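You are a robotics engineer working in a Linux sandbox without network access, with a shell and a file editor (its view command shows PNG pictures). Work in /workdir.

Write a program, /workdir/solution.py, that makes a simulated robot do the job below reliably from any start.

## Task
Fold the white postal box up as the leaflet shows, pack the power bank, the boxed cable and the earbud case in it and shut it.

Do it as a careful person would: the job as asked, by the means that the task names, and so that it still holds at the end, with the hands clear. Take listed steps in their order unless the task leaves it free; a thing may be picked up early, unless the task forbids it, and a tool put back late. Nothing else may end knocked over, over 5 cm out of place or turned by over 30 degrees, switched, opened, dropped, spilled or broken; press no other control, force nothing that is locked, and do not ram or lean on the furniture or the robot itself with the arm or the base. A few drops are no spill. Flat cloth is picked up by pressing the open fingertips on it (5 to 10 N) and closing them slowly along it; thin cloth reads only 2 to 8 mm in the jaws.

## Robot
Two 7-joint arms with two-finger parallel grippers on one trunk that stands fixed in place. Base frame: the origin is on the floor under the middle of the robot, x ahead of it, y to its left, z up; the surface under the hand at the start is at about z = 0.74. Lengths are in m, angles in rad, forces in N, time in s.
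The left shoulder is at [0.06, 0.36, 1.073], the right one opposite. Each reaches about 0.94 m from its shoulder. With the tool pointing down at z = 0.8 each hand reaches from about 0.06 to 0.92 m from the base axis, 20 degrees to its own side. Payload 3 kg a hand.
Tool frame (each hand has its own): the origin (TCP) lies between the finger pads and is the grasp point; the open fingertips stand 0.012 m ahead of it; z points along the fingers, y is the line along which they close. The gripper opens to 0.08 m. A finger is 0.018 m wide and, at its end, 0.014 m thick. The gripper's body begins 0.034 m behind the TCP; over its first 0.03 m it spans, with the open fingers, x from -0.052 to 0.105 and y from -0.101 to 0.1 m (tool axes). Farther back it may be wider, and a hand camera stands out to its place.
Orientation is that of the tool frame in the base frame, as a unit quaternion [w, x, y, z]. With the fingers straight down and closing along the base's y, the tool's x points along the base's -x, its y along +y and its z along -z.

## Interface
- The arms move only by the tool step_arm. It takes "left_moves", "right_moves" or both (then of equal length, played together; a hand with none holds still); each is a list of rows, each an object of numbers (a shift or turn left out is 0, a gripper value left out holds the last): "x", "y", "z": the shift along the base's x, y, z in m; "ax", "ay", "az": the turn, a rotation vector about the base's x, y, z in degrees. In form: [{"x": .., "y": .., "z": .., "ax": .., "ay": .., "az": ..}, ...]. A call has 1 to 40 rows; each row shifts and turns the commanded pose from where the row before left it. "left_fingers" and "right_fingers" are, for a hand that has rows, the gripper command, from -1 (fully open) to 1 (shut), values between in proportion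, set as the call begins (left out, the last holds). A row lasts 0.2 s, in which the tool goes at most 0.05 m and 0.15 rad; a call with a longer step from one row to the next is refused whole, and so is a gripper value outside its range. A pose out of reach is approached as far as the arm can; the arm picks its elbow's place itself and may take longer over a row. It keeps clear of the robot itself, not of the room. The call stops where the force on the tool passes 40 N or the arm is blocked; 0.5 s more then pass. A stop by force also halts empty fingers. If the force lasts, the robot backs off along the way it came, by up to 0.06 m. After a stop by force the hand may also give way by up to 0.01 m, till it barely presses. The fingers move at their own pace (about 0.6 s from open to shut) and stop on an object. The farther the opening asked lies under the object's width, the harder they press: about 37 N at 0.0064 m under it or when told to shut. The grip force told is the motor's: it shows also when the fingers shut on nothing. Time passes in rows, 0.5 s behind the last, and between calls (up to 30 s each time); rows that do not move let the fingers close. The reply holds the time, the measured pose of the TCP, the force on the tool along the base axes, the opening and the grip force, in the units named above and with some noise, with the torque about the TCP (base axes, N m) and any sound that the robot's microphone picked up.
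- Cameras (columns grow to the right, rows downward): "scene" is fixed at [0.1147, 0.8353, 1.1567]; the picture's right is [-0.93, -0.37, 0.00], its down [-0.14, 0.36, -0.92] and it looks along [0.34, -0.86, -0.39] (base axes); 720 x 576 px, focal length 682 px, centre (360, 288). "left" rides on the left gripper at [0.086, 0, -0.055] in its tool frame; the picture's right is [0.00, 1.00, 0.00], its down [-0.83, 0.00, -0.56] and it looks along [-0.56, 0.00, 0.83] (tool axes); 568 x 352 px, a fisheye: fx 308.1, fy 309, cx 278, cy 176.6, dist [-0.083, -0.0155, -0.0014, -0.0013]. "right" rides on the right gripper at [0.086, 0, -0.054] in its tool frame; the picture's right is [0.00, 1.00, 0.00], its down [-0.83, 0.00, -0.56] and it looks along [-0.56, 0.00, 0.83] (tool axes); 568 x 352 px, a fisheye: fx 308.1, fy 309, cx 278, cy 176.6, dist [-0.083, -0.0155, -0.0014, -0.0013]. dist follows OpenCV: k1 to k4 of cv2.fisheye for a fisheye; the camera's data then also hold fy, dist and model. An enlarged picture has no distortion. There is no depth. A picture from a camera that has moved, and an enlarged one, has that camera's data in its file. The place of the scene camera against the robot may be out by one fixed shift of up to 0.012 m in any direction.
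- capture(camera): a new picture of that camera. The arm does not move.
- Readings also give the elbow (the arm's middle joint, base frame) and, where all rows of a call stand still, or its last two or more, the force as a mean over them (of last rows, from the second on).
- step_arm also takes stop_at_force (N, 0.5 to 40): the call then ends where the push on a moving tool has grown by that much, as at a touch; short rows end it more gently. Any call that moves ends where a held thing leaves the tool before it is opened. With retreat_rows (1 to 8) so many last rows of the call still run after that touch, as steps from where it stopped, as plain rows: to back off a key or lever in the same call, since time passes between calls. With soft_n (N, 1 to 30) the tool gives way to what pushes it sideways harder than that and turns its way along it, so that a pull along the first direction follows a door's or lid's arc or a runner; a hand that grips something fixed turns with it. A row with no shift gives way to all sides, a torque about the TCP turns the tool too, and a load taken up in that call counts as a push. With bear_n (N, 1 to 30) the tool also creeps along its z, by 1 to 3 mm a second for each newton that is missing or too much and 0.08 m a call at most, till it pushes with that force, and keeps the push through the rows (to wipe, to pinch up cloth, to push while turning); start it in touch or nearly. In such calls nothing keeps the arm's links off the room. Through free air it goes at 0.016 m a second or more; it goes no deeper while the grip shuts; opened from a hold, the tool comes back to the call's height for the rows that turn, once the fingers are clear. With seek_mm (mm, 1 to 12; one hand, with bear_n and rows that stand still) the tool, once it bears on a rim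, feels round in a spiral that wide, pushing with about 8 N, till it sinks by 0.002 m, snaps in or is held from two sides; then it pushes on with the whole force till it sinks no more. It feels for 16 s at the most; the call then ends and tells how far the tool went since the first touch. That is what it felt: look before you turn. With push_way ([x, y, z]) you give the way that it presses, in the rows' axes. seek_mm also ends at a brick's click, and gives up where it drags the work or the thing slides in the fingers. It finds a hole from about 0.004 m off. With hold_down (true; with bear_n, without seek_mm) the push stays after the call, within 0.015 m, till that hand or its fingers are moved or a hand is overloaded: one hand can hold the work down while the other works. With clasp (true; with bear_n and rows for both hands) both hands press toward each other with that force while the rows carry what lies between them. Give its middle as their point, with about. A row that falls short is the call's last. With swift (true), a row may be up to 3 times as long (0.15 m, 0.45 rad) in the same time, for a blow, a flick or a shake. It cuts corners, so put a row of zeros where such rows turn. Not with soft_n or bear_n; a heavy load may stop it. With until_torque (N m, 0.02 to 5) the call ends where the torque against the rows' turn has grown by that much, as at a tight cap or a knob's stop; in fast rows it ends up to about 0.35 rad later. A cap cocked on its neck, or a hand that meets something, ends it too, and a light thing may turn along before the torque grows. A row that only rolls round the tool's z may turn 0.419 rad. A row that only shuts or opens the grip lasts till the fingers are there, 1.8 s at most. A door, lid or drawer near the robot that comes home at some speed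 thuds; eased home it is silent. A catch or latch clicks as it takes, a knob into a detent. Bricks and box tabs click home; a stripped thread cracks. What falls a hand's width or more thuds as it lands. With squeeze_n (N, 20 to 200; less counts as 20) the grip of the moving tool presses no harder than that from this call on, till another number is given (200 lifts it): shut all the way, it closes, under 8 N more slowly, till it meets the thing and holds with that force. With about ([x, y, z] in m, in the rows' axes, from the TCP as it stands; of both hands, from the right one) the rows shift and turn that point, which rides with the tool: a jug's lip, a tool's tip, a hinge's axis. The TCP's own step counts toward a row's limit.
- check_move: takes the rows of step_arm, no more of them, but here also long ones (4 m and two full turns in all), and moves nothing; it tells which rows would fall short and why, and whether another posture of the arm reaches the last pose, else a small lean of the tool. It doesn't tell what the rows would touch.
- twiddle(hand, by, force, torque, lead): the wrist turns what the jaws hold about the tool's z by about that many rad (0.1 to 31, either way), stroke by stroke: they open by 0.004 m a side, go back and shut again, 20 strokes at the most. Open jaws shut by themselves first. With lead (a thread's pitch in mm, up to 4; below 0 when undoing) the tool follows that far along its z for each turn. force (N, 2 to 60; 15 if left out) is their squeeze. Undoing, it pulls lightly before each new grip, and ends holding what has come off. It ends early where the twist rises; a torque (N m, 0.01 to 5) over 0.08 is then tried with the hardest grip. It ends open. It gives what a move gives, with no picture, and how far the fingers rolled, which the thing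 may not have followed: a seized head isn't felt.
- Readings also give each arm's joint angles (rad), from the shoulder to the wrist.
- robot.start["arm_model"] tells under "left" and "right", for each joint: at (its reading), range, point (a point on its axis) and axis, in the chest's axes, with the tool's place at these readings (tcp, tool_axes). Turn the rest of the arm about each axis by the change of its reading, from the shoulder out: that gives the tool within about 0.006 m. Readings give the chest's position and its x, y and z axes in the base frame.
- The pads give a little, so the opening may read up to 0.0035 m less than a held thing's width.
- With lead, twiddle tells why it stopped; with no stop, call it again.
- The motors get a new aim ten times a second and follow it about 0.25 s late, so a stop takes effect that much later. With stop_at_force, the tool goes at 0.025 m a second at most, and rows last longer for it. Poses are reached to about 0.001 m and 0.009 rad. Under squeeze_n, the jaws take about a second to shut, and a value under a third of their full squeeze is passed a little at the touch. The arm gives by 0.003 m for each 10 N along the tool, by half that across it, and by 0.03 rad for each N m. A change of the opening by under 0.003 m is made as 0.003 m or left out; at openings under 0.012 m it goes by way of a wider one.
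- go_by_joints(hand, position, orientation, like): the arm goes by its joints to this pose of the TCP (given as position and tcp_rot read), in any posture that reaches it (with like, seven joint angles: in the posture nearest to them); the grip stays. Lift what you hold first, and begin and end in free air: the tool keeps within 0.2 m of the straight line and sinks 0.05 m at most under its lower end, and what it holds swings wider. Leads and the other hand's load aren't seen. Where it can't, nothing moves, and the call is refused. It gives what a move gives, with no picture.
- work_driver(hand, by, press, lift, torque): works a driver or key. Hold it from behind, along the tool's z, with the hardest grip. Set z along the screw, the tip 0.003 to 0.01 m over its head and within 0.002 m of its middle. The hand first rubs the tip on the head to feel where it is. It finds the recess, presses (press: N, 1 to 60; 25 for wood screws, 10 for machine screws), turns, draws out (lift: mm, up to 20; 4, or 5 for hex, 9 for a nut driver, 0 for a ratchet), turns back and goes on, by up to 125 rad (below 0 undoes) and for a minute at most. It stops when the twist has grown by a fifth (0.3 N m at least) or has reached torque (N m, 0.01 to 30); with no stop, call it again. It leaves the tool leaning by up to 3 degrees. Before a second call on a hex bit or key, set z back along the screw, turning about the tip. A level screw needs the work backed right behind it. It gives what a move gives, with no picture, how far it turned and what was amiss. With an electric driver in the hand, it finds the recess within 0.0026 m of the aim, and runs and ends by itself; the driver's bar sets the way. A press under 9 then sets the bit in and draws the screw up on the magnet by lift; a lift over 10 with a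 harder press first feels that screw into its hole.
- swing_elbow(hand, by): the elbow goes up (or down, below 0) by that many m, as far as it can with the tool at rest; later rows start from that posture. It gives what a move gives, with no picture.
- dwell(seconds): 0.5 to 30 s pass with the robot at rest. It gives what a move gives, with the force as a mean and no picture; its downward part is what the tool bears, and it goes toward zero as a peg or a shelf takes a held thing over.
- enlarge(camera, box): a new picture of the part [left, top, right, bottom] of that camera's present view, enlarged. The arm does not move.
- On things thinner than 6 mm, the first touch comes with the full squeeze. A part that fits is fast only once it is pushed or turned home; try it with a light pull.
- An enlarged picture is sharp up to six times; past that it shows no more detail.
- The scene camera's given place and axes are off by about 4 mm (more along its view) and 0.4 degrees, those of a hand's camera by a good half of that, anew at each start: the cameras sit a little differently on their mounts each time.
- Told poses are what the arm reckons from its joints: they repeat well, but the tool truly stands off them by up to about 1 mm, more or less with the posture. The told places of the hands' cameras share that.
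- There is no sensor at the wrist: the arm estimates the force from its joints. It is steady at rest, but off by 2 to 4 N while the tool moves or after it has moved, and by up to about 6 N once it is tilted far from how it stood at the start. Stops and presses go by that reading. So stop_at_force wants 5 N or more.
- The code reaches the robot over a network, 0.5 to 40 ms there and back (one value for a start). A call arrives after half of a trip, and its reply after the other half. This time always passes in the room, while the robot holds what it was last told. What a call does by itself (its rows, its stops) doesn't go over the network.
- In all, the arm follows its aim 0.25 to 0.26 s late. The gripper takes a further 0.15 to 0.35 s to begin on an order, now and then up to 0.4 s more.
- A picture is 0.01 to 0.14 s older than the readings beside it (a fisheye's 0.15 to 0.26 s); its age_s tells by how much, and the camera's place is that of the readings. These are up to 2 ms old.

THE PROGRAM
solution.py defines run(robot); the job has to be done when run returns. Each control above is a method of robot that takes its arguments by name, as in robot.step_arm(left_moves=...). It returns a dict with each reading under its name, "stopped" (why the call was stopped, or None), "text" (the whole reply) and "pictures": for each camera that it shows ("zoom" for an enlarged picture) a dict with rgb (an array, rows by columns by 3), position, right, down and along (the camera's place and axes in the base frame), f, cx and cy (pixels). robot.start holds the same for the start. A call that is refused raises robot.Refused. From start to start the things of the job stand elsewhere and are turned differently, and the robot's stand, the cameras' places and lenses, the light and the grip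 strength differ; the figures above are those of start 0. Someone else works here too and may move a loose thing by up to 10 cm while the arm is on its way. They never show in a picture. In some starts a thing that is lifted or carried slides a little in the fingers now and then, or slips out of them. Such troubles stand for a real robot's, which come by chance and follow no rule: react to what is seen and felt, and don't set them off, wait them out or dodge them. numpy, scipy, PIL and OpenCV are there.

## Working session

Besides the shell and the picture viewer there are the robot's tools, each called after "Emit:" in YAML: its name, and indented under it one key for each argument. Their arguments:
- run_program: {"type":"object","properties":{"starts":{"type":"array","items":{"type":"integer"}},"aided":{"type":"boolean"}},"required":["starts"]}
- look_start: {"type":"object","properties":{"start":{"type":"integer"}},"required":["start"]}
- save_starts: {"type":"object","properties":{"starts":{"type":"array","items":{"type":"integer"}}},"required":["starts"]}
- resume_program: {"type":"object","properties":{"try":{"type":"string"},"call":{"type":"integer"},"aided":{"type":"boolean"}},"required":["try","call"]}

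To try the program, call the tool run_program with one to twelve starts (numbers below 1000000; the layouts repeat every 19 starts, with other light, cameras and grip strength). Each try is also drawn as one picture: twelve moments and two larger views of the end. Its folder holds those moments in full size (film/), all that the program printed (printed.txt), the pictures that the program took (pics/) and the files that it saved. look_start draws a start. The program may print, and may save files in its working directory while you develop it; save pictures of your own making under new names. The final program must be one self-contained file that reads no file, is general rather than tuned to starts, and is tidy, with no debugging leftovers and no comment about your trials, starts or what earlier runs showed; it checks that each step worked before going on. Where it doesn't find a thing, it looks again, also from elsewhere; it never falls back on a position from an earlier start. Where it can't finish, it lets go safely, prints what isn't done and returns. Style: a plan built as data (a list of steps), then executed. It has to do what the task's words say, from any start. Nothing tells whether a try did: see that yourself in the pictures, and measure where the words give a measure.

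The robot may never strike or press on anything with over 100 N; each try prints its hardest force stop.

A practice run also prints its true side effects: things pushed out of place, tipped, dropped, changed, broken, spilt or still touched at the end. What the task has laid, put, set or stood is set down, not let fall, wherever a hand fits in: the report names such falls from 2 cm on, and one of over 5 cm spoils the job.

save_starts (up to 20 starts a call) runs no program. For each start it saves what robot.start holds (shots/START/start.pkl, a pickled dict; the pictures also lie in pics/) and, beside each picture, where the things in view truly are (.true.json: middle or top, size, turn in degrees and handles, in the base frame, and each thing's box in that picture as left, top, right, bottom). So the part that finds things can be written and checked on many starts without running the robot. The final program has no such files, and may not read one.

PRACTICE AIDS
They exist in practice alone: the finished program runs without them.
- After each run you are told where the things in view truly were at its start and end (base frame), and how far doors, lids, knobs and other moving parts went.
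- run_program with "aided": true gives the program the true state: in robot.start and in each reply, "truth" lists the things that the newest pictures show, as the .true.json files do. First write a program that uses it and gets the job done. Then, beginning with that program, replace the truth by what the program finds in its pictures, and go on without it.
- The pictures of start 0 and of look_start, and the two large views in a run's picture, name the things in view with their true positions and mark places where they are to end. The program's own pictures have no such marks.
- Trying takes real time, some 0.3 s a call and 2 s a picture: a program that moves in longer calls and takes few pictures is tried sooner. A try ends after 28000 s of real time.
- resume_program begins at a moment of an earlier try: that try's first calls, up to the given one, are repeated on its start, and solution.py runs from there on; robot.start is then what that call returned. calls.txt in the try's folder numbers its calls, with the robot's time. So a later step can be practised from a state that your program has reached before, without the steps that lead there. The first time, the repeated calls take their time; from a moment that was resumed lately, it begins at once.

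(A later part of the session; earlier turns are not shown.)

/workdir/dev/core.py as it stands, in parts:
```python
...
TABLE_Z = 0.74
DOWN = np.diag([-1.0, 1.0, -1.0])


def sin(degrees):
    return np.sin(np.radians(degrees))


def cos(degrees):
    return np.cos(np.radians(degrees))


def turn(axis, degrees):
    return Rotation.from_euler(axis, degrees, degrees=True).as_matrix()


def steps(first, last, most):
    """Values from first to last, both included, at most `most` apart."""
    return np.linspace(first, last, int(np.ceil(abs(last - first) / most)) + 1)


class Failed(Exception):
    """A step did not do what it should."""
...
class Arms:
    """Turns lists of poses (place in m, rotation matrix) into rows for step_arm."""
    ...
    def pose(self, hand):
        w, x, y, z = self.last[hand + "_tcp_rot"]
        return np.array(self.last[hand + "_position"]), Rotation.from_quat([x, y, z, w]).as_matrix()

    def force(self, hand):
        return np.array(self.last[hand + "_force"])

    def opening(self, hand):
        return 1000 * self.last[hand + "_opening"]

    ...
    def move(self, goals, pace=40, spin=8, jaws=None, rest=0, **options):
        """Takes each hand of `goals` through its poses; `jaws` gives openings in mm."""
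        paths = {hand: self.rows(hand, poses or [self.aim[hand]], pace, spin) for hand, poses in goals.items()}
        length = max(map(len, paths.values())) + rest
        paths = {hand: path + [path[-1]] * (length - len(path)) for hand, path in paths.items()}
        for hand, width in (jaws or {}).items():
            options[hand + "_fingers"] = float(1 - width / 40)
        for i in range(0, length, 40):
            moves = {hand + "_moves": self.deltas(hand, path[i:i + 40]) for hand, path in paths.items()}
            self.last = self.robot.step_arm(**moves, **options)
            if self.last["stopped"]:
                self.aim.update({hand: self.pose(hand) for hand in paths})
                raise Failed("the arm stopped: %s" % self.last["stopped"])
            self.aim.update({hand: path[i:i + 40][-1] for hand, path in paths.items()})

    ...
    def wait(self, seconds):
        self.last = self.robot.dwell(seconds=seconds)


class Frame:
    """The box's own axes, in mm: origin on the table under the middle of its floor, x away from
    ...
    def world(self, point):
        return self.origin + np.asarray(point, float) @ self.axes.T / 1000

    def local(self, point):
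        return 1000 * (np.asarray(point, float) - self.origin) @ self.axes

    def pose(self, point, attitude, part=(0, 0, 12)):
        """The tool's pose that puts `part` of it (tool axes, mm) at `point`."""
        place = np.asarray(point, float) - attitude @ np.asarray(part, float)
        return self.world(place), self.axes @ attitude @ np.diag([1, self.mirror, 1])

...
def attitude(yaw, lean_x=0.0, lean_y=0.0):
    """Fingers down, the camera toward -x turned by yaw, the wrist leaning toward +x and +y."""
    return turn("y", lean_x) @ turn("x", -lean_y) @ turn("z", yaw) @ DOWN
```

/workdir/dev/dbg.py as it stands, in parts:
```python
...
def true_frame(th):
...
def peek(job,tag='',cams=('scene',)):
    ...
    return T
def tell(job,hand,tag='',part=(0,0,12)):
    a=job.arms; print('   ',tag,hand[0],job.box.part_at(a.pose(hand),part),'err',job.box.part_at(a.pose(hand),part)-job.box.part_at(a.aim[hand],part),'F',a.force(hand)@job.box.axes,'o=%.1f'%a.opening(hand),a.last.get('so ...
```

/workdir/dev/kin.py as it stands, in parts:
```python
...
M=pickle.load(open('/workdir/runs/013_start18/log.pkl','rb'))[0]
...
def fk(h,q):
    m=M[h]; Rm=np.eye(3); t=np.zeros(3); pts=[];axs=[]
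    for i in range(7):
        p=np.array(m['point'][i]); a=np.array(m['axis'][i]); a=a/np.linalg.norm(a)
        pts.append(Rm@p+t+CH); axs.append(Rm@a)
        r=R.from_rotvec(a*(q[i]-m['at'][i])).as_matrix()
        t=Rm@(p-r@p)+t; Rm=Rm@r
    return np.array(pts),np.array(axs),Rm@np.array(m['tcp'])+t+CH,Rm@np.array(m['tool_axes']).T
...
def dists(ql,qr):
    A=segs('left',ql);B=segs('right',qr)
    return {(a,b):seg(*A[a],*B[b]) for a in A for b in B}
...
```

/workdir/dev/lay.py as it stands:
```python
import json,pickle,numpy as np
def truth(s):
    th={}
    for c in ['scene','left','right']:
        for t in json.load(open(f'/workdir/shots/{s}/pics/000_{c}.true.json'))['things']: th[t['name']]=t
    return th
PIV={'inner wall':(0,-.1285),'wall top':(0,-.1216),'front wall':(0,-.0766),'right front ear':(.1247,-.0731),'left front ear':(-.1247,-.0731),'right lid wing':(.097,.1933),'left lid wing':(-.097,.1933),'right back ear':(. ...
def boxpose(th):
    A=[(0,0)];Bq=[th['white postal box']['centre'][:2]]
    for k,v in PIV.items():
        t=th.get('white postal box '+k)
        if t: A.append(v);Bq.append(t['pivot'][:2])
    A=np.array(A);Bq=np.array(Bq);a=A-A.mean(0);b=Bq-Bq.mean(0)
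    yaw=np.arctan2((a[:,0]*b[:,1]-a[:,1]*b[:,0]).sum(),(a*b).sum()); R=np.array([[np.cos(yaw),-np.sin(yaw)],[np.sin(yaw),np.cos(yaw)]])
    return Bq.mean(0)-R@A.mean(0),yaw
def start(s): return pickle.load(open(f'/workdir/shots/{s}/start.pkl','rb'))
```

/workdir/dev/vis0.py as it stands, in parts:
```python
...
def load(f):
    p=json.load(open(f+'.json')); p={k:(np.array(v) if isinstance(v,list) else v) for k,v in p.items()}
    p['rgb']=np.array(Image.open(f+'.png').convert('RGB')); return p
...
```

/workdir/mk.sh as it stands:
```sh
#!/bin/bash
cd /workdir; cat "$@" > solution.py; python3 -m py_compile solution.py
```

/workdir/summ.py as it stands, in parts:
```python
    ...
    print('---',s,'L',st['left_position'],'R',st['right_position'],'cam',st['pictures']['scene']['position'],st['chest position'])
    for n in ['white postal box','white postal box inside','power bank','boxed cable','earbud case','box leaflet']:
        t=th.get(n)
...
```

```bash
cd /workdir && cat >> dev/kin.py <<'EOF'
def swivel(h,q):
    pts,_,_,_=fk(h,q); u=pts[4]-pts[0]; u/=np.linalg.norm(u); e=pts[3]-pts[0]; e-=u*(e@u)
    up=np.array([0,0,1.])-u*u[2]; up/=np.linalg.norm(up); out=np.cross(up,u)*(1 if h=='left' else -1)
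    return np.degrees(np.arctan2(e@out,e@up))
def iks(h,pose,sw,like):
    lo,hi=np.array(M[h]['range']).T
    def f(q):
        _,_,p,r=fk(h,q)
        return np.r_[(p-pose[0])*5,R.from_matrix(r@pose[1].T).as_rotvec(),0.1*np.radians(swivel(h,q)-sw)]
    s=least_squares(f,np.clip(like,lo+1e-3,hi-1e-3),bounds=(lo,hi))
    return s.x,np.linalg.norm(s.fun[:6])
EOF
python3 - <<'EOF'
import sys; sys.path.insert(0,'dev')
from kin import *
np.set_printoptions(precision=2,suppress=True,linewidth=200)
log=pickle.load(open('/workdir/runs/013_start18/log.pkl','rb'))[1]
print([int(swivel('left',l['q']['left'])) for l in log]);print([int(swivel('right',l['q']['right'])) for l in log])
print(swivel('right',[0.897,0.597,-0.361,2.201,1.276,0.574,-2.189]))
exec(open('dev/core.py').read())
for bx in (0.36,0.45,0.55,0.62):
  b=Frame(bx,-0.03,0)
  for sw in (0,15,30):
    ql,e0=iks('left',b.pose((0,42,0),attitude(-90)),sw,[.5,.5,0,2.2,0,.5,-1])
    out=[]
    for X in (150,110,60,-60,-150):
        s=np.sign(X)
        qr,e=iks('right',b.pose((X,-40,0 if abs(X)>120 else 25),attitude(90,3*s,-20),(8.5,-40*s,12)),sw,[.5,.5,0,2.2,0,.5,-1])
        d=dists(ql,qr); k=sorted(d,key=d.get)[:2]; out.append('%d e%.2f %s'%(X,e,' '.join('%s-%s:%d'%(*x,1000*d[x]) for x in k)))
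    print(bx,sw,' | '.join(out))
EOF
```

```text
[0, 0, 0, 0, 0, 0, 0, 0, 2, 2, 2, 2, 2, 2, 0, 0, 0, 2, 2, 2, 0, 0, 0, 3, 2, 3, 3, 3, 3, 1, 0, 0, 0, 0, 0, 0, 0, 0, 3, 3, 3, 0, 0, 0, 0, 0, 0, 2, 2, 2, -1, -1, -1, 3, 3, 3, 1, 1, 1, 0, 0, 0, 2, 2, 2, -1, -1, -1, 3, 3, 3, 2, 2, 2, 0, 0, 0, 5, 4, 5]
[0, 8, 8, -10, -6, 14, 13, 17, 9, 0, 0, 0, 26, 25, 28, 11, 22, 5, 16, 13, 33, 25, 25, 31, 29, 26, 26, 22, 24, 39, 25, 34, 18, 17, -7, -7, 9, -5, -23, -2, -8, -9, 12, 22, 21, 10, 17, 32, 55, 61, 51, 38, 45, 32, 28, 30, 48, 43, 45, 53, 43, 47, 40, 30, 37, 52, 48, 47, 60, 52, 55, 35, 15, 25, 45, 33, 37, 53, 41, 47]
-11.731628109925923
0.36 0 150 e0.00 hand-hand:100 l7-w6:104 | 110 e0.00 l7-w6:90 l7-hand:101 | 60 e0.00 l7-w6:88 l7-hand:102 | -60 e0.00 l7-w6:92 l7-hand:102 | -150 e0.00 hand-hand:100 w6-w6:116
0.36 15 150 e0.00 hand-hand:100 l7-hand:117 | 110 e0.00 l7-hand:101 hand-hand:103 | 60 e0.00 l7-hand:102 hand-hand:102 | -60 e0.00 l7-w6:69 l7-fore:88 | -150 e0.00 hand-hand:100 l7-w6:103
0.36 30 150 e0.00 hand-hand:100 l7-hand:117 | 110 e0.00 l7-hand:101 hand-hand:103 | 60 e0.00 l7-hand:102 hand-hand:103 | -60 e0.00 l7-fore:71 l7-w6:71 | -150 e0.01 hand-hand:100 l7-w6:103
0.45 0 150 e0.00 hand-hand:100 l7-w6:110 | 110 e0.00 l7-w6:100 l7-hand:101 | 60 e0.00 l7-hand:102 l7-w6:102 | -60 e0.00 l7-hand:102 hand-hand:102 | -150 e0.00 hand-hand:100 w6-w6:114
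0.45 15 150 e0.00 hand-hand:100 l7-hand:117 | 110 e0.00 l7-hand:101 hand-hand:103 | 60 e0.00 l7-hand:102 hand-hand:102 | -60 e0.00 l7-hand:102 hand-hand:102 | -150 e0.00 hand-hand:100 l7-w6:106
0.45 30 150 e0.00 hand-hand:100 l7-hand:117 | 110 e0.00 l7-hand:101 hand-hand:103 | 60 e0.00 l7-hand:102 hand-hand:102 | -60 e0.00 l7-hand:102 hand-hand:103 | -150 e0.00 hand-hand:100 l7-w6:104
0.55 0 150 e0.00 hand-hand:100 l7-hand:117 | 110 e0.00 l7-hand:101 hand-hand:103 | 60 e0.00 l7-hand:102 hand-hand:102 | -60 e0.00 l7-hand:102 hand-hand:102 | -150 e0.00 hand-hand:100 l7-hand:117
0.55 15 150 e0.00 hand-hand:100 l7-hand:117 | 110 e0.00 l7-hand:101 hand-hand:103 | 60 e0.00 l7-hand:102 hand-hand:102 | -60 e0.00 l7-hand:102 hand-hand:102 | -150 e0.00 hand-hand:100 l7-hand:117
0.55 30 150 e0.00 hand-hand:100 l7-hand:117 | 110 e0.00 l7-hand:101 hand-hand:103 | 60 e0.00 l7-hand:102 hand-hand:102 | -60 e0.00 l7-hand:102 hand-hand:102 | -150 e0.00 hand-hand:100 l7-hand:117
0.62 0 150 e0.00 hand-hand:100 l7-hand:117 | 110 e0.00 l7-hand:101 hand-hand:103 | 60 e0.00 l7-hand:102 hand-hand:102 | -60 e0.00 l7-hand:102 hand-hand:102 | -150 e0.00 hand-hand:100 l7-hand:117
0.62 15 150 e0.00 hand-hand:100 l7-hand:117 | 110 e0.00 l7-hand:101 hand-hand:103 | 60 e0.00 l7-hand:102 hand-hand:102 | -60 e0.00 l7-hand:102 hand-hand:102 | -150 e0.00 hand-hand:100 l7-hand:117
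0.62 30 150 e0.00 hand-hand:100 l7-hand:117 | 110 e0.00 l7-hand:101 hand-hand:103 | 60 e0.00 l7-hand:102 hand-hand:102 | -60 e0.00 l7-hand:102 hand-hand:102 | -150 e0.00 hand-hand:100 l7-hand:117
```

```bash
cd /workdir && cat >> dev/kin.py <<'EOF'
RAD=dict(hand=42,l7=53,w6=55,fore=60)
def margin(ql,qr):
    d=dists(ql,qr); m={k:1000*v-RAD[k[0]]-RAD[k[1]] for k,v in d.items()}; k=min(m,key=m.get); return m[k],k
EOF
python3 - <<'EOF'
import sys; sys.path.insert(0,'dev')
from kin import *
exec(open('dev/core.py').read())
for Y,lean in ((-40,20),(-55,0),(-55,6),(-55,12),(-55,20),(-62,6),(-62,12)):
  out=[]
  for bx in (0.38,0.45,0.52,0.6):
    b=Frame(bx,-0.03,0); worst=(999,)
    ql,e0=iks('left',b.pose((0,45,0),attitude(-90,0,4)),0,[.5,.5,0,2.2,0,.5,-1])
    for sw in (-10,0,15):
      for X in (150,110,70,-70,-150):
        s=np.sign(X)
        qr,e=iks('right',b.pose((X,Y,0 if abs(X)>120 else 25),attitude(90,3*s,-lean),(8.5,-40*s,12)),sw,[.5,.5,0,2.2,0,.5,-1])
        m,k=margin(ql,qr); worst=min(worst,(round(m),sw,X,'-'.join(k)))
    out.append(worst)
  print(Y,lean,out)
EOF
```

```text
-40 20 [(-11, 15, -70, 'l7-w6'), (-6, 15, -150, 'w6-fore'), (11, -10, -70, 'w6-w6'), (15, -10, -70, 'w6-w6')]
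-55 0 [(-8, -10, 150, 'l7-w6'), (-6, -10, 110, 'l7-w6'), (-6, -10, 110, 'l7-w6'), (-5, -10, 110, 'l7-w6')]
-55 6 [(-6, -10, 110, 'l7-w6'), (-2, -10, 110, 'l7-w6'), (1, -10, 110, 'l7-w6'), (5, -10, 110, 'l7-w6')]
-55 12 [(-2, -10, 110, 'l7-w6'), (4, -10, 110, 'l7-w6'), (9, -10, 110, 'l7-w6'), (16, -10, -70, 'w6-w6')]
-55 20 [(-1, 15, -70, 'l7-w6'), (8, 15, -150, 'w6-fore'), (21, 15, -150, 'w6-w6'), (27, -10, -70, 'w6-w6')]
-62 6 [(-1, -10, 110, 'l7-w6'), (3, -10, 110, 'l7-w6'), (7, -10, 110, 'l7-w6'), (11, -10, 110, 'l7-w6')]
-62 12 [(3, -10, 110, 'l7-w6'), (9, -10, 110, 'l7-w6'), (15, -10, 110, 'l7-w6'), (21, -10, -70, 'w6-w6')]
```

```bash
cd /workdir && python3 - <<'EOF'
import sys; sys.path.insert(0,'dev')
from lay import *
import cv2
th=truth(0); print({k:v for k,v in th.items() if not k.startswith('white postal box ')})
ims=[]
for s in range(19):
    th=truth(s); c,yaw=boxpose(th); im=np.full((300,400,3),255,np.uint8)
    px=lambda P:np.stack([200-P[...,1]*300,320-P[...,0]*300],-1).round().astype(np.int32)
    def rect(c,yaw,x0,x1,y0,y1,col,t=1):
        R=np.array([[np.cos(yaw),-np.sin(yaw)],[np.sin(yaw),np.cos(yaw)]]); cv2.polylines(im,[px(np.array(c[:2])+np.array([[x0,y0],[x1,y0],[x1,y1],[x0,y1]])@R.T)],True,col,t)
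    rect(c,yaw,-.1016,.1016,-.0766,.0766,(0,0,0),2);rect(c,yaw,-.1465,.1465,-.133,.126,(0,0,0));rect(c,yaw,-.097,.097,-.175,.3015,(0,0,0));rect(c,yaw,-.134,.134,.15,.25,(0,0,0))
    line='%2d box %.2f %.2f %4.0f'%(s,*c,np.degrees(yaw))
    for k,col in (('power bank',(0,0,255)),('boxed cable',(160,160,0)),('earbud case',(200,0,150)),('box leaflet',(0,150,0))):
        t=[v for n,v in th.items() if n.endswith(k)]
        if t:
            t=t[0]; z=t['size']; rect(t['centre'],np.radians(t['yaw']),-z[0]/2,z[0]/2,-z[1]/2,z[1]/2,col,2); line+=' | %s %.2f %.2f %4.0f'%(k[:3],*t['centre'][:2],t['yaw'])
    for x in (.2,.4,.6,.8): cv2.line(im,(0,int(320-x*300)),(10,int(320-x*300)),(0,0,0))
    cv2.putText(im,str(s),(12,20),0,.6,(0,0,0),2); cv2.rectangle(im,(0,0),(399,299),(128,128,128)); ims.append(im); print(line)
ims.append(ims[0]*0+255)
cv2.imwrite('pics/lay.png',np.vstack([np.hstack(ims[i:i+4]) for i in range(0,20,4)]))
EOF
```

```text
{'white postal box': {'name': 'white postal box', 'centre': [0.406, -0.054, 0.741], 'size': [0.203, 0.153, 0.003], 'yaw': -5.0, 'tilt': 0, 'foot_top_z': [0.74, 0.743], 'box': [377, -31, 542, 162]}, 'power bank': {'name': 'power bank', 'centre': [0.386, 0.402, 0.75], 'size': [0.098, 0.046, 0.021], 'yaw': 32.0, 'tilt': 0, 'foot_top_z': [0.74, 0.761]}, 'boxed cable': {'name': 'boxed cable', 'centre': [0.396, -0.313, 0.75], 'size': [0.092, 0.044, 0.02], 'yaw': -123.0, 'tilt': 0, 'foot_top_z': [0.74, 0.76], 'box': [194, 11, 305, 98]}, 'earbud case': {'name': 'earbud case', 'centre': [0.538, -0.275, 0.75], 'size': [0.056, 0.044, 0.021], 'yaw': 25.0, 'tilt': 0, 'foot_top_z': [0.74, 0.761], 'box': [265, 149, 313, 200]}, 'box leaflet': {'name': 'box leaflet', 'centre': [0.745, 0.115, 0.873], 'size': [0.42, 0.193, 0.265], 'yaw': -83.0, 'tilt': 0, 'foot_top_z':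 [0.74, 1.005], 'box': [359, 199, 578, 410]}}
 0 box 0.41 -0.05   -5 | pow 0.39 0.40   32 | box 0.40 -0.31 -123 | ear 0.54 -0.28   25 | box 0.74 0.12  -83
 1 box 0.49 0.02   -6 | pow 0.37 0.37  -45 | box 0.44 -0.24 -109 | ear 0.62 -0.18   48 | box 0.81 0.13  -88
 2 box 0.52 -0.05    4 | pow 0.60 0.34   82 | box 0.55 -0.33  144 | ear 0.42 -0.32    2 | box 0.81 0.16  -96
 3 box 0.71 0.06    6 | pow 0.61 0.45  -58 | box 0.60 -0.21   -9 | ear 0.70 -0.45   52
 4 box 0.51 -0.06   -4 | pow 0.32 0.30 -126 | box 0.41 -0.38  168 | ear 0.60 -0.36  168 | box 0.78 0.01  -85
 5 box 0.45 0.05    2 | pow 0.50 0.49   94 | box 0.57 -0.24   54 | ear 0.46 -0.36 -166 | box 0.84 0.25  -95
 6 box 0.44 0.07 -156 | pow 0.43 0.50   36 | box 0.38 -0.31 -146 | ear 0.53 -0.32 -118
 7 box 0.51 0.10  178 | pow 0.56 0.42 -126 | box 0.45 -0.30  -57 | ear 0.68 -0.27  -43
 8 box 0.39 -0.18    4 | pow 0.45 0.26  130 | box 0.56 -0.39 -164 | ear 0.29 -0.46   16 | box 0.77 -0.10  -84
 9 box 0.37 0.03   -6 | pow 0.45 0.49  154 | box 0.37 -0.25   57 | ear 0.25 -0.22  -21 | box 0.66 0.14  -91
10 box 0.58 -0.02 -180 | pow 0.41 0.30 -154 | box 0.43 -0.38   64 | ear 0.57 -0.39  -80
11 box 0.48 -0.08   15 | pow 0.63 0.32  156 | box 0.61 -0.47   83 | ear 0.48 -0.33   66 | box 0.79 -0.17 -109
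12 box 0.40 -0.07    4 | pow 0.45 0.39    9 | box 0.44 -0.43  -31 | ear 0.52 -0.35   -4
13 box 0.53 0.12  170 | pow 0.44 0.36   92 | box 0.59 -0.36 -125 | ear 0.76 -0.17  140
14 box 0.48 -0.00   21 | pow 0.62 0.50 -115 | box 0.41 -0.27  -88 | ear 0.59 -0.25 -175 | box 0.87 0.17 -100
15 box 0.54 -0.01    4 | pow 0.52 0.38 -152 | box 0.56 -0.35  -99 | ear 0.73 -0.17  -80
16 box 0.59 -0.00   28 | pow 0.67 0.34   17 | box 0.67 -0.27    6 | ear 0.82 -0.35  -12
17 box 0.62 0.08  177 | pow 0.56 0.39  111 | box 0.49 -0.42  -48 | ear 0.52 -0.28   26
18 box 0.59 0.09 -179 | pow 0.64 0.38 -163 | box 0.70 -0.26  172 | ear 0.55 -0.28  137
```

View /workdir/pics/lay.png

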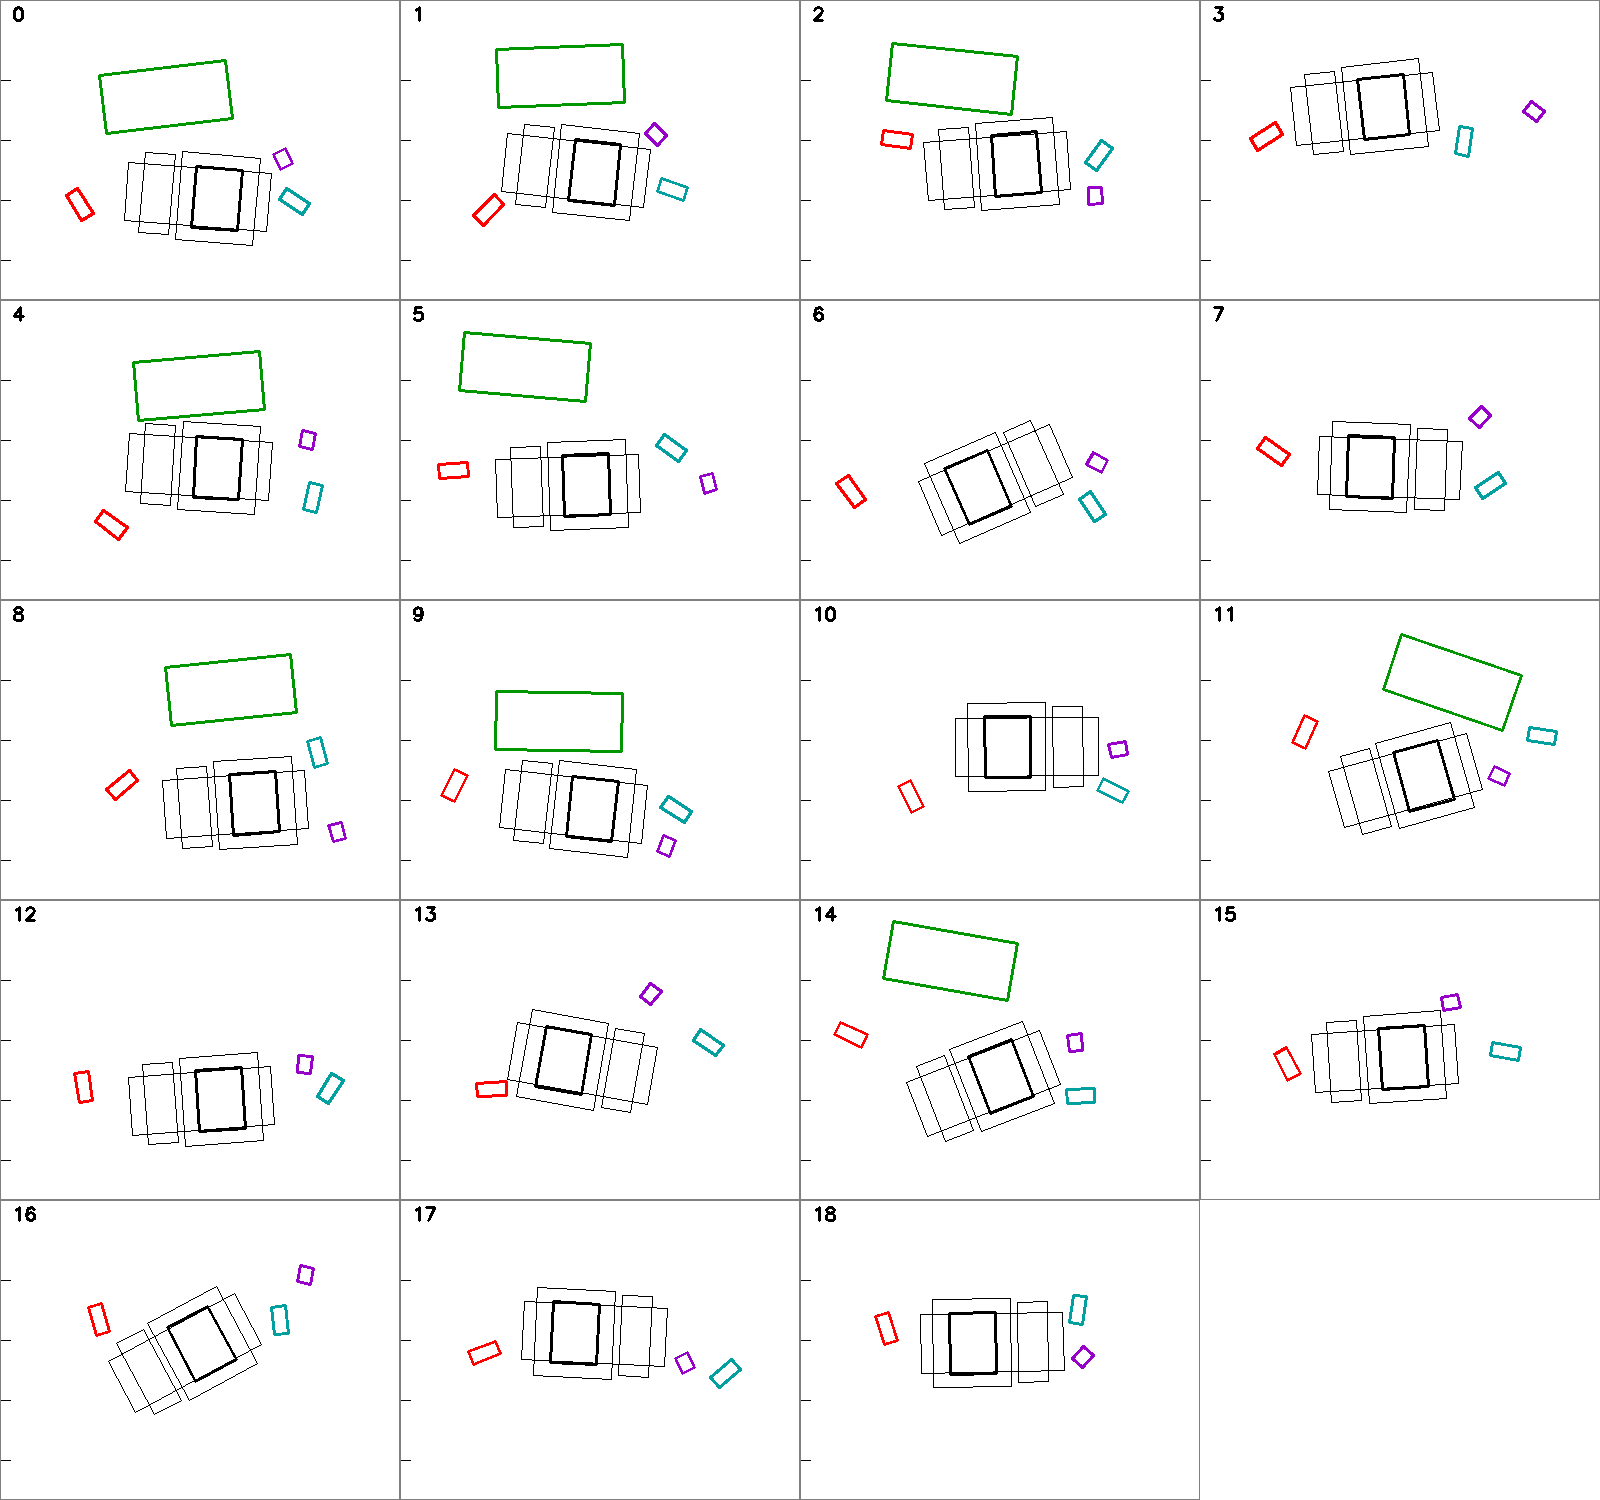

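```bash
cd /workdir && cp dev/core.py dev/core_old.py && python3 - <<'EOF'
s=open('dev/core.py').read()
i=s.index('    def pose(self, point, attitude')
s=s[:i]+'''    def pose(self, point, yaw, lean=(0, 0), part=(0, 0)):
        """The tool's pose that puts a part of the fingertips at `point`. The fingers point down, the
        camera is toward -x turned by `yaw`, and the wrist leans toward +x and +y by `lean` degrees.
        `part` is the way from the middle of the tips to that part, before the leaning."""
        tilt = turn("y", lean[0]) @ turn("x", -lean[1])
        place = np.asarray(point, float) - tilt @ [*part, -TIP]
        return self.world(place), self.axes @ tilt @ turn("z", yaw) @ DOWN @ np.diag([1, self.mirror, 1])
'''
s=s.replace('DOWN = np.diag([-1.0, 1.0, -1.0])','DOWN = np.diag([-1.0, 1.0, -1.0])\nTIP = 12            # the fingertips stand this far ahead of the TCP')
s=s.replace('''            if self.last["stopped"]:
                self.aim.update({hand: self.pose(hand) for hand in paths})
                raise Failed("the arm stopped: %s" % self.last["stopped"])
''','''            trouble = self.last["stopped"] or next((v for k, v in self.last.items() if "out of reach" in k), None)
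            if trouble:
                self.aim.update({hand: self.pose(hand) for hand in paths})
                raise Failed("the arm stopped: %s" % trouble)
''')
open('dev/core.py','w').write(s)
s=open('dev/dbg.py').read()
i=s.index('def tell(')
s=s[:i]+'''def tell(job,hand,tag=''):
    a=job.arms; tip=lambda p:job.box.local(p[0]+p[1][:,2]*0.012)
    print('   ',tag,hand[0],tip(a.pose(hand)),'err',tip(a.pose(hand))-tip(a.aim[hand]),'F',a.force(hand)@job.box.axes,'o=%.1f'%a.opening(hand),*[(k,v) for k,v in a.last.items() if 'sound' in k or 'hear' in k or 'micro' in k])
'''
open('dev/dbg.py','w').write(s)
EOF
cat > dev/fold.py <<'EOF'

# ---------------------------------------------------------------- the folding moves

HALF = 1.4          # half the card's thickness; the creases lie this high over the table
SAFE = 110          # fingertips travel at this height


class Job:
    def __init__(self, robot):
        self.robot = robot
        self.arms = Arms(robot)
        self.box = None

    def go(self, hand, poses, **options):
        self.arms.move({hand: poses}, **options)

    def rise(self, hand, height=SAFE, **options):
        place, rot = self.arms.aim[hand]
        place = np.array([*place[:2], max(place[2], self.box.table + (height + TIP) / 1000)])
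        self.go(hand, [(place, rot)], **options)

    def hold(self, hand, x, y, yaw, lean=(0, 0), force=28, width=80):
        pose = self.box.pose
        self.go(hand, [pose((x, y, SAFE), yaw, lean), pose((x, y, 11), yaw, lean)], jaws={hand: width})
        self.go(hand, [pose((x, y, 2.8 - 0.15 * force), yaw, lean)], pace=4, rest=1)
        for _ in range(3):
            lack = force - self.arms.force(hand)[2]
            if abs(lack) < 3:
                break
            place, rot = self.arms.aim[hand]
            self.go(hand, [(place - [0, 0, 0.00022 * lack], rot)], pace=3, rest=1)
        tell(self, hand, 'hold')

    def lift_flap(self, hand, flap, push, upto):
        """Pushes the pad against the flap's edge and takes the edge up with it by friction."""
        length = flap.length
        self.go(hand, [flap.pose(length + 8, SAFE), flap.pose(length + 8, 8)], jaws={hand: flap.width})
        self.go(hand, [flap.pose(length + 6, -1.5)], pace=4)
        tell(self, hand, 'down')
        reach = length - 0.4 * push
        self.go(hand, [flap.pose(reach, -1.5)], pace=3)
        tell(self, hand, 'push')
        self.go(hand, [flap.pose(reach * cos(a), reach * sin(a) - 1.5, a) for a in steps(0, upto, 180 / length)[1:]], pace=4)
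        tell(self, hand, 'lift')
        self.go(hand, [flap.pose(length + 8, reach * sin(upto), upto), flap.pose(length + 8, 1)], pace=10)

    def push_flap(self, hand, flap, first, last, dwell):
        """Pushes a flap that stands a little open on to `last` degrees and lets it come back."""
        radius = flap.length - 8

        def behind(a):
            if a <= 90:
                return flap.pose((flap.length - 3) * cos(a) + HALF * sin(a), max(1.0, HALF + flap.length * sin(a) - 8), a)
            return flap.pose(radius * cos(a) + HALF * sin(a), HALF + radius * sin(a) - HALF * cos(a), a)

        self.go(hand, [flap.pose(flap.length + 8, 1)] + [behind(a) for a in steps(first, last, 7)], pace=7)
        tell(self, hand, 'over')
        if dwell:
            self.arms.wait(dwell)
            tell(self, hand, 'held')
        self.go(hand, [behind(a) for a in steps(last, max(10, last * 0.5 - 12), 12)[1:]], pace=15)

    def fold_side(self, side):
        hand = self.box.front_hand
        self.lift_flap(hand, Flap(self.box, (101.6 * side, -35), (side, 0), 45, 90, 22), 16, 36)
        self.push_flap(hand, Flap(self.box, (101.6 * side, -60), (side, 0), 45, 90, 20), 10, 152, 9)
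        self.rise(hand)

    def fold_ear(self, side, end, last):
        """end: -1 for a front ear, 1 for a back ear."""
        hand = self.box.front_hand if end < 0 else self.box.lid_hand

        def behind(a, gap=0, z=22):
            off = 17 * abs(cos(a)) + 9 * abs(sin(a)) + HALF + gap
            inward, outward = 36 * sin(a) - off * cos(a), 36 * cos(a) + off * sin(a)
            return self.box.pose((side * (103 - inward), end * (73.1 + outward), z), -90 * end, (0, 10 * end))

        self.go(hand, [behind(0, 16, SAFE), behind(0, 16)], jaws={hand: 0})
        self.go(hand, [behind(a) for a in steps(0, last, 10)], pace=9)
        self.arms.wait(4)
        peek(self, 'ear pressed')
        self.go(hand, [behind(a) for a in steps(last, 60, 15)[1:]], pace=15)
        self.rise(hand)

    def raise_front(self):
        hand = self.box.front_hand
        flap = Flap(self.box, (0, -76.6), (0, -1), 95.4, 0, 0, width=30, tilt=6, follow=0.28)
        self.lift_flap(hand, flap, 14, 40)
        peek(self, 'front lifted')
        self.push_flap(hand, flap, 10, 72, 0)
        self.go(hand, [flap.pose(112, 45, 40)], pace=15)
        self.rise(hand)
        peek(self, 'front raised', ('zoom',))


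class Flap:
    """A flap that lies flat, and how the outer finger's pad meets its edge."""

    def __init__(self, box, hinge, out, length, yaw, aside, width=80, tilt=3, follow=0.0):
        self.box, self.hinge, self.out, self.length = box, np.array(hinge), np.array(out), length
        self.yaw, self.aside, self.width, self.tilt, self.follow = yaw, aside, width, tilt, follow

    def pose(self, along, up, angle=0):
        camera = -np.array([cos(self.yaw), sin(self.yaw)])
        lean = self.aside * camera + (self.tilt + self.follow * angle) * self.out
        part = self.width / 2 * self.out + 8.5 * np.sign(self.aside) * camera
        return self.box.pose((*(self.hinge + along * self.out), up), self.yaw, lean, part)
EOF
cat > dev/e6.py <<'EOF'

def run(robot):
    j=Job(robot); j.box=true_frame({t['name']:t for t in robot.start['truth']}); b=j.box
    print(b.x,b.y,b.yaw)
    j.arms.move({b.front_hand:[b.pose((0,-150,200),90)],b.lid_hand:[b.pose((0,100,200),-90)]})
    j.hold(b.lid_hand,0,43,-90)
    for s in (1,-1):
        j.fold_side(s); peek(j,'side')
    for s in (1,-1):
        j.fold_ear(s,-1,148); peek(j,'ear',('zoom',))
    j.go(b.front_hand,[b.pose((0,-170,SAFE),90),b.pose((0,-170,SAFE),0)])
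    j.raise_front()
EOF
./mk.sh dev/core.py dev/dbg.py dev/fold.py dev/e6.py
```

```text
(no output)
```

Emit:
run_program:
  starts: [5]
  aided: true

```text
start 5: the program ran to its end; ended at 119 s after 52 calls; force stops 0; side effects: post box is still touched; picture: runs/014_start5/film.png
truly, at the start (base frame, m): white postal box middle [0.451, 0.046, 0.741], turned 2.0 degrees; power bank middle [0.5, 0.49, 0.75], turned 94.0 degrees; white postal box inside top [0.451, 0.047, 0.743], turned 2.0 degrees; boxed cable middle [0.575, -0.237, 0.75], turned 54.0 degrees; earbud case middle [0.457, -0.36, 0.75], turned -166.0 degrees; white postal box right lid wing middle [0.558, 0.246, 0.741], turned to 0.0 degrees (shut 90.0, open 0.0); box leaflet middle [0.844, 0.251, 0.873], turned -95.0 degrees; white postal box inner wall middle [0.457, -0.105, 0.741], turned to 0.0 degrees (shut 90.0, open 0.0); white postal box right back ear middle [0.572, 0.149, 0.741], turned to 0.0 degrees (shut 90.0, open 0.0); white postal box wall top middle [0.456, -0.079, 0.741], turned to -0.0 degrees (shut 90.0, open 0.0); white postal box right front ear middle [0.579, -0.052, 0.741], turned to -0.0 degrees (shut 90.0, open 0.0); white postal box front wall middle [0.455, -0.054, 0.741], turned to -0.0 degrees (shut 90.0, open 0.0); white postal box lid middle [0.444, 0.239, 0.741], turned to 0.0 degrees (shut 90.0, open 0.0); white postal box lid flap middle [0.441, 0.328, 0.741], turned to 0.0 degrees (shut 90.0, open 0.0); white postal box back wall middle [0.448, 0.145, 0.741], turned to -0.0 degrees (shut 90.0, open 0.0); white postal box right side middle [0.575, 0.05, 0.741], turned to 0.0 degrees (shut 90.0, open 0.0)
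truly, at the end (base frame, m): white postal box middle [0.453, 0.045, 0.741], turned 1.0 degrees; power bank middle [0.5, 0.49, 0.75], turned 94.0 degrees; white postal box inside top [0.452, 0.047, 0.743], turned 1.0 degrees; boxed cable middle [0.575, -0.237, 0.75], turned 54.0 degrees; earbud case middle [0.457, -0.36, 0.75], turned -166.0 degrees; white postal box back wall middle [0.45, 0.144, 0.742], turned to 0.0 degrees (shut 90.0, open 0.0); white postal box right side middle [0.558, 0.047, 0.764], turned to 79.8 degrees (shut 90.0, open 0.0); white postal box right back ear middle [0.558, 0.146, 0.763], turned to -4.8 degrees (shut 90.0, open 0.0); white postal box inner wall middle [0.456, -0.106, 0.742], turned to -1.4 degrees (shut 90.0, open 0.0); white postal box left side middle [0.329, 0.042, 0.745], turned to 8.5 degrees (shut 90.0, open 0.0); white postal box wall top middle [0.456, -0.08, 0.742], turned to 2.4 degrees (shut 90.0, open 0.0); white postal box left back ear middle [0.326, 0.14, 0.745], turned to 0.0 degrees (shut 90.0, open 0.0); white postal box front wall middle [0.455, -0.054, 0.742], turned to 0.0 degrees (shut 90.0, open 0.0); white postal box right front ear middle [0.532, -0.03, 0.769], turned to 82.9 degrees (shut 90.0, open 0.0); white postal box lid middle [0.448, 0.238, 0.742], turned to -0.0 degrees (shut 90.0, open 0.0); white postal box left front ear middle [0.331, -0.06, 0.745], turned to 0.0 degrees (shut 90.0, open 0.0)
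truly, parts that move: white postal box right lid wing turns from 90 (shut) to 0 (open) degrees: 0 at the start, 0 to 0 on the way, 0 at the end; white postal box inner wall turns from 90 (shut) to 0 (open) degrees: 0 at the start, -1.4 to 0.1 on the way, -1.4 at the end; white postal box right back ear turns from 90 (shut) to 0 (open) degrees: 0 at the start, -16.9 to 0 on the way, -4.8 at the end; white postal box wall top turns from 90 (shut) to 0 (open) degrees: -0 at the start, -0 to 2.4 on the way, 2.4 at the end; white postal box right front ear turns from 90 (shut) to 0 (open) degrees: -0 at the start, -16.9 to 144.7 on the way, 82.9 at the end; white postal box front wall turns from 90 (shut) to 0 (open) degrees: -0 at the start, -0 to -0 on the way, 0 at the end; white postal box lid turns from 90 (shut) to 0 (open) degrees: 0 at the start, 0 to 0 on the way, -0 at the end; white postal box lid flap turns from 90 (shut) to 0 (open) degrees: 0 at the start, 0 to 0 on the way, 0 at the end
0.451077624807255 0.045550736176194484 2.0141324223966377
    hold l [ 0.1 42.   3.2] err [ 0.1 -1.  10.5] F [-5.8  3.3 26.4] o=79.9
    down r [113.  -27.7   5.7] err [ 0.1 -0.6  1.9] F [-1.   0.5  4. ] o=79.9
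    push r [105.7 -29.4   5.8] err [ 5.3 -2.2  2. ] F [13.5  1.1  0.2] o=79.9
    lift r [ 98.9 -29.8  29.1] err [ 5.9 -2.7  2.6] F [10.5 -1.3  2. ] o=79.9
    over r [ 33.7 -52.6  31.1] err [ 3.9 -0.6  6.1] F [5.1 1.  8.7] o=79.9
    held r [ 32.6 -52.7  29.9] err [ 2.8 -0.7  4.9] F [3.8 0.7 6.9] o=79.9
  ## side t=38 (array([-0.1, -1.5,  1. ]), 1.0, 0) rfear=-5 rside=84 rbear=-5
    down r [-113.   -27.6    6.1] err [-0.1 -0.5  2.3] F [-0.1  0.6  4. ] o=79.9
    push r [-105.6  -27.9    5.3] err [-5.2 -0.7  1.5] F [-13.5  -0.5   7.6] o=79.9
    lift r [-97.8 -28.9  24.6] err [-4.8 -1.8 -1.9] F [-12.1  -4.3  -0.6] o=79.9
    over r [-29.7 -52.6  25.3] err [ 0.1 -0.6  0.3] F [0.6 0.8 0.5] o=79.9
    held r [-29.6 -52.8  25.3] err [ 0.2 -0.8  0.3] F [0.7 0.8 0.4] o=79.9
  ## side t=66 (array([ 3.9, -0.7,  1. ]), 2.0, 0) rside=84 rbear=-5 lside=8 rfear=-5
  ## ear pressed t=78 (array([ 0.9, -1.6,  1. ]), 1.0, 0) rfear=144 rside=85 wtop=1 rbear=-5 lside=8
  ## ear t=80 (array([ 0.9, -1.6,  1. ]), 1.0, 0) rfear=83 rside=80 rbear=-5 lside=8 wtop=1
  ## ear pressed t=92 (array([ 0.9, -1.6,  1. ]), 1.0, 0) lside=8 wtop=1 rside=80 rbear=-5 rfear=83
  ## ear t=95 (array([ 0.9, -1.6,  1. ]), 1.0, 0) rside=80 rbear=-5 lside=8 rfear=83 wtop=1
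    down r [   0.5 -162.9    3.3] err [0.5 0.2 3.2] F [-0.4 -0.7  4. ] o=29.9
    push r [   1.  -156.8    3. ] err [ 1.  -5.3  3. ] F [  0.2 -15.8   5.6] o=31.7
    lift r [   0.7 -131.6   61.3] err [ 0.7 -0.5  0.7] F [ 1.3  0.9 -1. ] o=29.9
  ## front lifted t=110 (array([ 0.9, -0.6,  1. ]), 1.0, 0) iwall=-1 wtop=2 rside=80 rfear=83 rbear=-5 lside=8
    over r [  1.2 -93.2  91.8] err [ 1.2 -0.2  1.1] F [ 0.8 -0.3 -0.6] o=29.9
  ## front raised t=119 (array([ 1.9, -0.6,  1. ]), 1.0, 0) rside=80 rbear=-5 iwall=-1 lside=8 wtop=2 rfear=83
```

```bash
cd /workdir && cat > dev/e7.py <<'EOF'

def run(robot):
    j=Job(robot); j.box=true_frame({t['name']:t for t in robot.start['truth']}); b=j.box; a=j.arms
    L,W=b.lid_hand,b.front_hand
    j.arms.move({W:[b.pose((0,-150,200),90)],L:[b.pose((0,100,200),-90)]})
    j.hold(L,0,20,-90,force=20); z=b.local(a.aim[L][0])[2]-12
    for x in (10,20,30,20,10,0,-10,0):
        j.go(L,[b.pose((x,20,z),-90)],pace=3,rest=1); tell(j,L,'drag')
        if x in(30,-10): peek(j,'drag')
    for yaw in (-80,-70,-90):
        j.go(L,[b.pose((0,20,z),yaw)],spin=2,rest=1); print(np.round(a.last[L+'_wrist_torque'],2)); peek(j,'turn')
    j.rise(L); b=j.box=true_frame(peek(j))
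    j.hold(L,0,25,-90,lean=(0,20),force=30)
    j.hold(W,0,-100,90,lean=(0,-10),force=10); z=b.local(a.aim[W][0])[2]-12*cos(10)
    for x in (10,20,30,20,10,0):
        j.go(W,[b.pose((x,-100,z),90,(0,-10))],pace=3,rest=1); tell(j,W,'tipdrag')
    j.rise(W)
    for side,N in ((1,12),(-1,18)):
        f=Flap(b,(101.6*side,-25),(side,0),45,90,22,tilt=2.5)
        j.go(W,[f.pose(53,SAFE),f.pose(53,8)]); j.go(W,[f.pose(50,-1.5)],pace=4); j.go(W,[f.pose(43,-1.5)],pace=3)
        way=[float(v) for v in -side*b.axes[:,0]]
        def up(d,n):
            a.last=robot.step_arm(**{W+'_moves':[{'z':d/1000}]*n},bear_n=N,push_way=way); a.aim[W]=a.pose(W)
            tell(j,W,'N%d'%N); tell(j,L,'   h')
        up(0,4)
        for k in range(5): up(2.5,2); peek(j)
        print(a.last['text'][-300:])
        p,r=a.aim[W]; j.go(W,[(p+0.02*side*b.axes[:,0],r)],pace=8); j.rise(W); peek(j,'rest')
EOF
./mk.sh dev/core.py dev/dbg.py dev/fold.py dev/e7.py
```

```text
(no output)
```

Emit:
run_program:
  starts: [5]
  aided: true

```text
start 5: the program crashed; ended at 21 s after 16 calls; force stops 1, the hardest at 40 N; side effects: post box is still touched; picture: runs/015_start5/film.png
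truly, at the start (base frame, m): white postal box middle [0.451, 0.046, 0.741], turned 2.0 degrees; power bank middle [0.5, 0.49, 0.75], turned 94.0 degrees; white postal box inside top [0.451, 0.047, 0.743], turned 2.0 degrees; boxed cable middle [0.575, -0.237, 0.75], turned 54.0 degrees; earbud case middle [0.457, -0.36, 0.75], turned -166.0 degrees; white postal box right lid wing middle [0.558, 0.246, 0.741], turned to 0.0 degrees (shut 90.0, open 0.0); box leaflet middle [0.844, 0.251, 0.873], turned -95.0 degrees; white postal box inner wall middle [0.457, -0.105, 0.741], turned to 0.0 degrees (shut 90.0, open 0.0); white postal box right back ear middle [0.572, 0.149, 0.741], turned to 0.0 degrees (shut 90.0, open 0.0); white postal box wall top middle [0.456, -0.079, 0.741], turned to -0.0 degrees (shut 90.0, open 0.0); white postal box right front ear middle [0.579, -0.052, 0.741], turned to -0.0 degrees (shut 90.0, open 0.0); white postal box front wall middle [0.455, -0.054, 0.741], turned to -0.0 degrees (shut 90.0, open 0.0); white postal box lid middle [0.444, 0.239, 0.741], turned to 0.0 degrees (shut 90.0, open 0.0); white postal box lid flap middle [0.441, 0.328, 0.741], turned to 0.0 degrees (shut 90.0, open 0.0); white postal box back wall middle [0.448, 0.145, 0.741], turned to -0.0 degrees (shut 90.0, open 0.0); white postal box right side middle [0.575, 0.05, 0.741], turned to 0.0 degrees (shut 90.0, open 0.0)
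truly, at the end (base frame, m): white postal box middle [0.449, 0.043, 0.742], turned 2.0 degrees; power bank middle [0.5, 0.49, 0.75], turned 94.0 degrees; white postal box inside top [0.448, 0.045, 0.743], turned 2.0 degrees; boxed cable middle [0.575, -0.237, 0.75], turned 54.0 degrees; earbud case middle [0.457, -0.36, 0.75], turned -166.0 degrees; white postal box back wall middle [0.445, 0.142, 0.742], turned to -0.0 degrees (shut 90.0, open 0.0); white postal box front wall middle [0.452, -0.056, 0.742], turned to 0.0 degrees (shut 90.0, open 0.0); white postal box right side middle [0.573, 0.047, 0.742], turned to 0.0 degrees (shut 90.0, open 0.0); white postal box left side middle [0.324, 0.039, 0.742], turned to 0.0 degrees (shut 90.0, open 0.0); white postal box right back ear middle [0.569, 0.146, 0.742], turned to 0.0 degrees (shut 90.0, open 0.0); white postal box wall top middle [0.453, -0.082, 0.742], turned to -0.0 degrees (shut 90.0, open 0.0); white postal box left back ear middle [0.321, 0.138, 0.742], turned to 0.1 degrees (shut 90.0, open 0.0); white postal box inner wall middle [0.454, -0.107, 0.742], turned to -0.0 degrees (shut 90.0, open 0.0); white postal box lid middle [0.442, 0.236, 0.742], turned to -0.0 degrees (shut 90.0, open 0.0); white postal box right front ear middle [0.576, -0.054, 0.742], turned to 0.0 degrees (shut 90.0, open 0.0); white postal box left front ear middle [0.328, -0.063, 0.742], turned to 0.0 degrees (shut 90.0, open 0.0)
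truly, parts that move: white postal box right lid wing turns from 90 (shut) to 0 (open) degrees: 0 at the start, 0 to 0 on the way, 0 at the end; white postal box inner wall turns from 90 (shut) to 0 (open) degrees: 0 at the start, 0 to 0 on the way, -0 at the end; white postal box right back ear turns from 90 (shut) to 0 (open) degrees: 0 at the start, 0 to 0 on the way, 0 at the end; white postal box wall top turns from 90 (shut) to 0 (open) degrees: -0 at the start, -0 to -0 on the way, -0 at the end; white postal box right front ear turns from 90 (shut) to 0 (open) degrees: -0 at the start, -0 to -0 on the way, 0 at the end; white postal box front wall turns from 90 (shut) to 0 (open) degrees: -0 at the start, -0 to -0 on the way, 0 at the end; white postal box lid turns from 90 (shut) to 0 (open) degrees: 0 at the start, 0 to 0 on the way, -0 at the end; white postal box lid flap turns from 90 (shut) to 0 (open) degrees: 0 at the start, 0 to 0 on the way, 0 at the end
    hold l [-0.4 19.7  3.2] err [-0.4 -0.3  6.9] F [-4.7  3.4 17.1] o=79.9
    drag l [ 8.2 17.6  3.2] err [-1.8 -2.4  6.9] F [-9.1  2.9 17.6] o=79.9
    drag l [18.3 17.6  3.5] err [-1.7 -2.4  7.2] F [-7.4  0.7 17.5] o=79.9
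    drag l [28.4 17.4  3.2] err [-1.6 -2.6  6.9] F [-9.1  1.9 17.8] o=79.9
  ## drag t=13 (array([21.9, -2.3,  1. ]), 2.0, 0) 
    drag l [23.5 18.3  3.4] err [ 3.5 -1.7  7.1] F [ 3.8  0.3 13.2] o=79.6
    drag l [14.1 18.5  3.2] err [ 4.1 -1.5  6.9] F [ 5.7  2.9 15.2] o=79.6
    drag l [ 3.3 18.5  3.4] err [ 3.3 -1.5  7.1] F [ 5.7  1.9 15.4] o=79.6
    drag l [-6.1 18.6  3.2] err [ 3.9 -1.4  6.9] F [ 5.5  2.3 14.5] o=79.9
  ## drag t=19 (array([-6.2, -2.3,  1. ]), 2.0, 0) 
    drag l [-1.7 18.5  3.3] err [-1.7 -1.5  7. ] F [-7.8  2.3 17.9] o=79.9
Traceback (most recent call last):
  File "solution.py", line 265, in run
    j.go(L,[b.pose((0,20,z),yaw)],spin=2,rest=1); print(np.round(a.last[L+'_wrist_torque'],2)); peek(j,'turn')
    ~~~~^^^^^^^^^^^^^^^^^^^^^^^^^^^^^^^^^^^^^^^^
  File "solution.py", line 162, in go
    self.arms.move({hand: poses}, **options)
    ~~~~~~~~~~~~~~^^^^^^^^^^^^^^^^^^^^^^^^^^
  File "solution.py", line 84, in move
    raise Failed("the arm stopped: %s" % trouble)
<run_path>.Failed: the arm stopped: stopped in row 2 (left hand): the force on the tool passed its limit at 40 N (the readings are from after the stop); the commanded pose is now the measured one
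```

```bash
cd /workdir && tail -n 4 runs/015_start5/calls.txt | cut -c1-900; ls runs/015_start5
```

```text
13 19.0 s step_arm
14 19.0 s capture
15 20.6 s step_arm
16 21.5 s step_arm
calls.txt
film
film.png
pics
printed.txt
solution.py
```

```bash
cd /workdir && cat > dev/e8.py <<'EOF'

def run(robot):
    j=Job(robot); j.box=Frame(0.451,0.0456,2.0); b=j.box; a=j.arms
    L,W=b.lid_hand,b.front_hand
    print(a.last['text'][:900])
    for k in range(5):
        a.last=robot.step_arm(left_moves=[{'az':2}]); tell(j,L); print(np.round(a.last['left_joint angles'],3).tolist(),a.last['left_wrist_torque'],a.last['stopped'])
    peek(j)
EOF
./mk.sh dev/core.py dev/dbg.py dev/fold.py dev/e8.py
```

```text
(no output)
```

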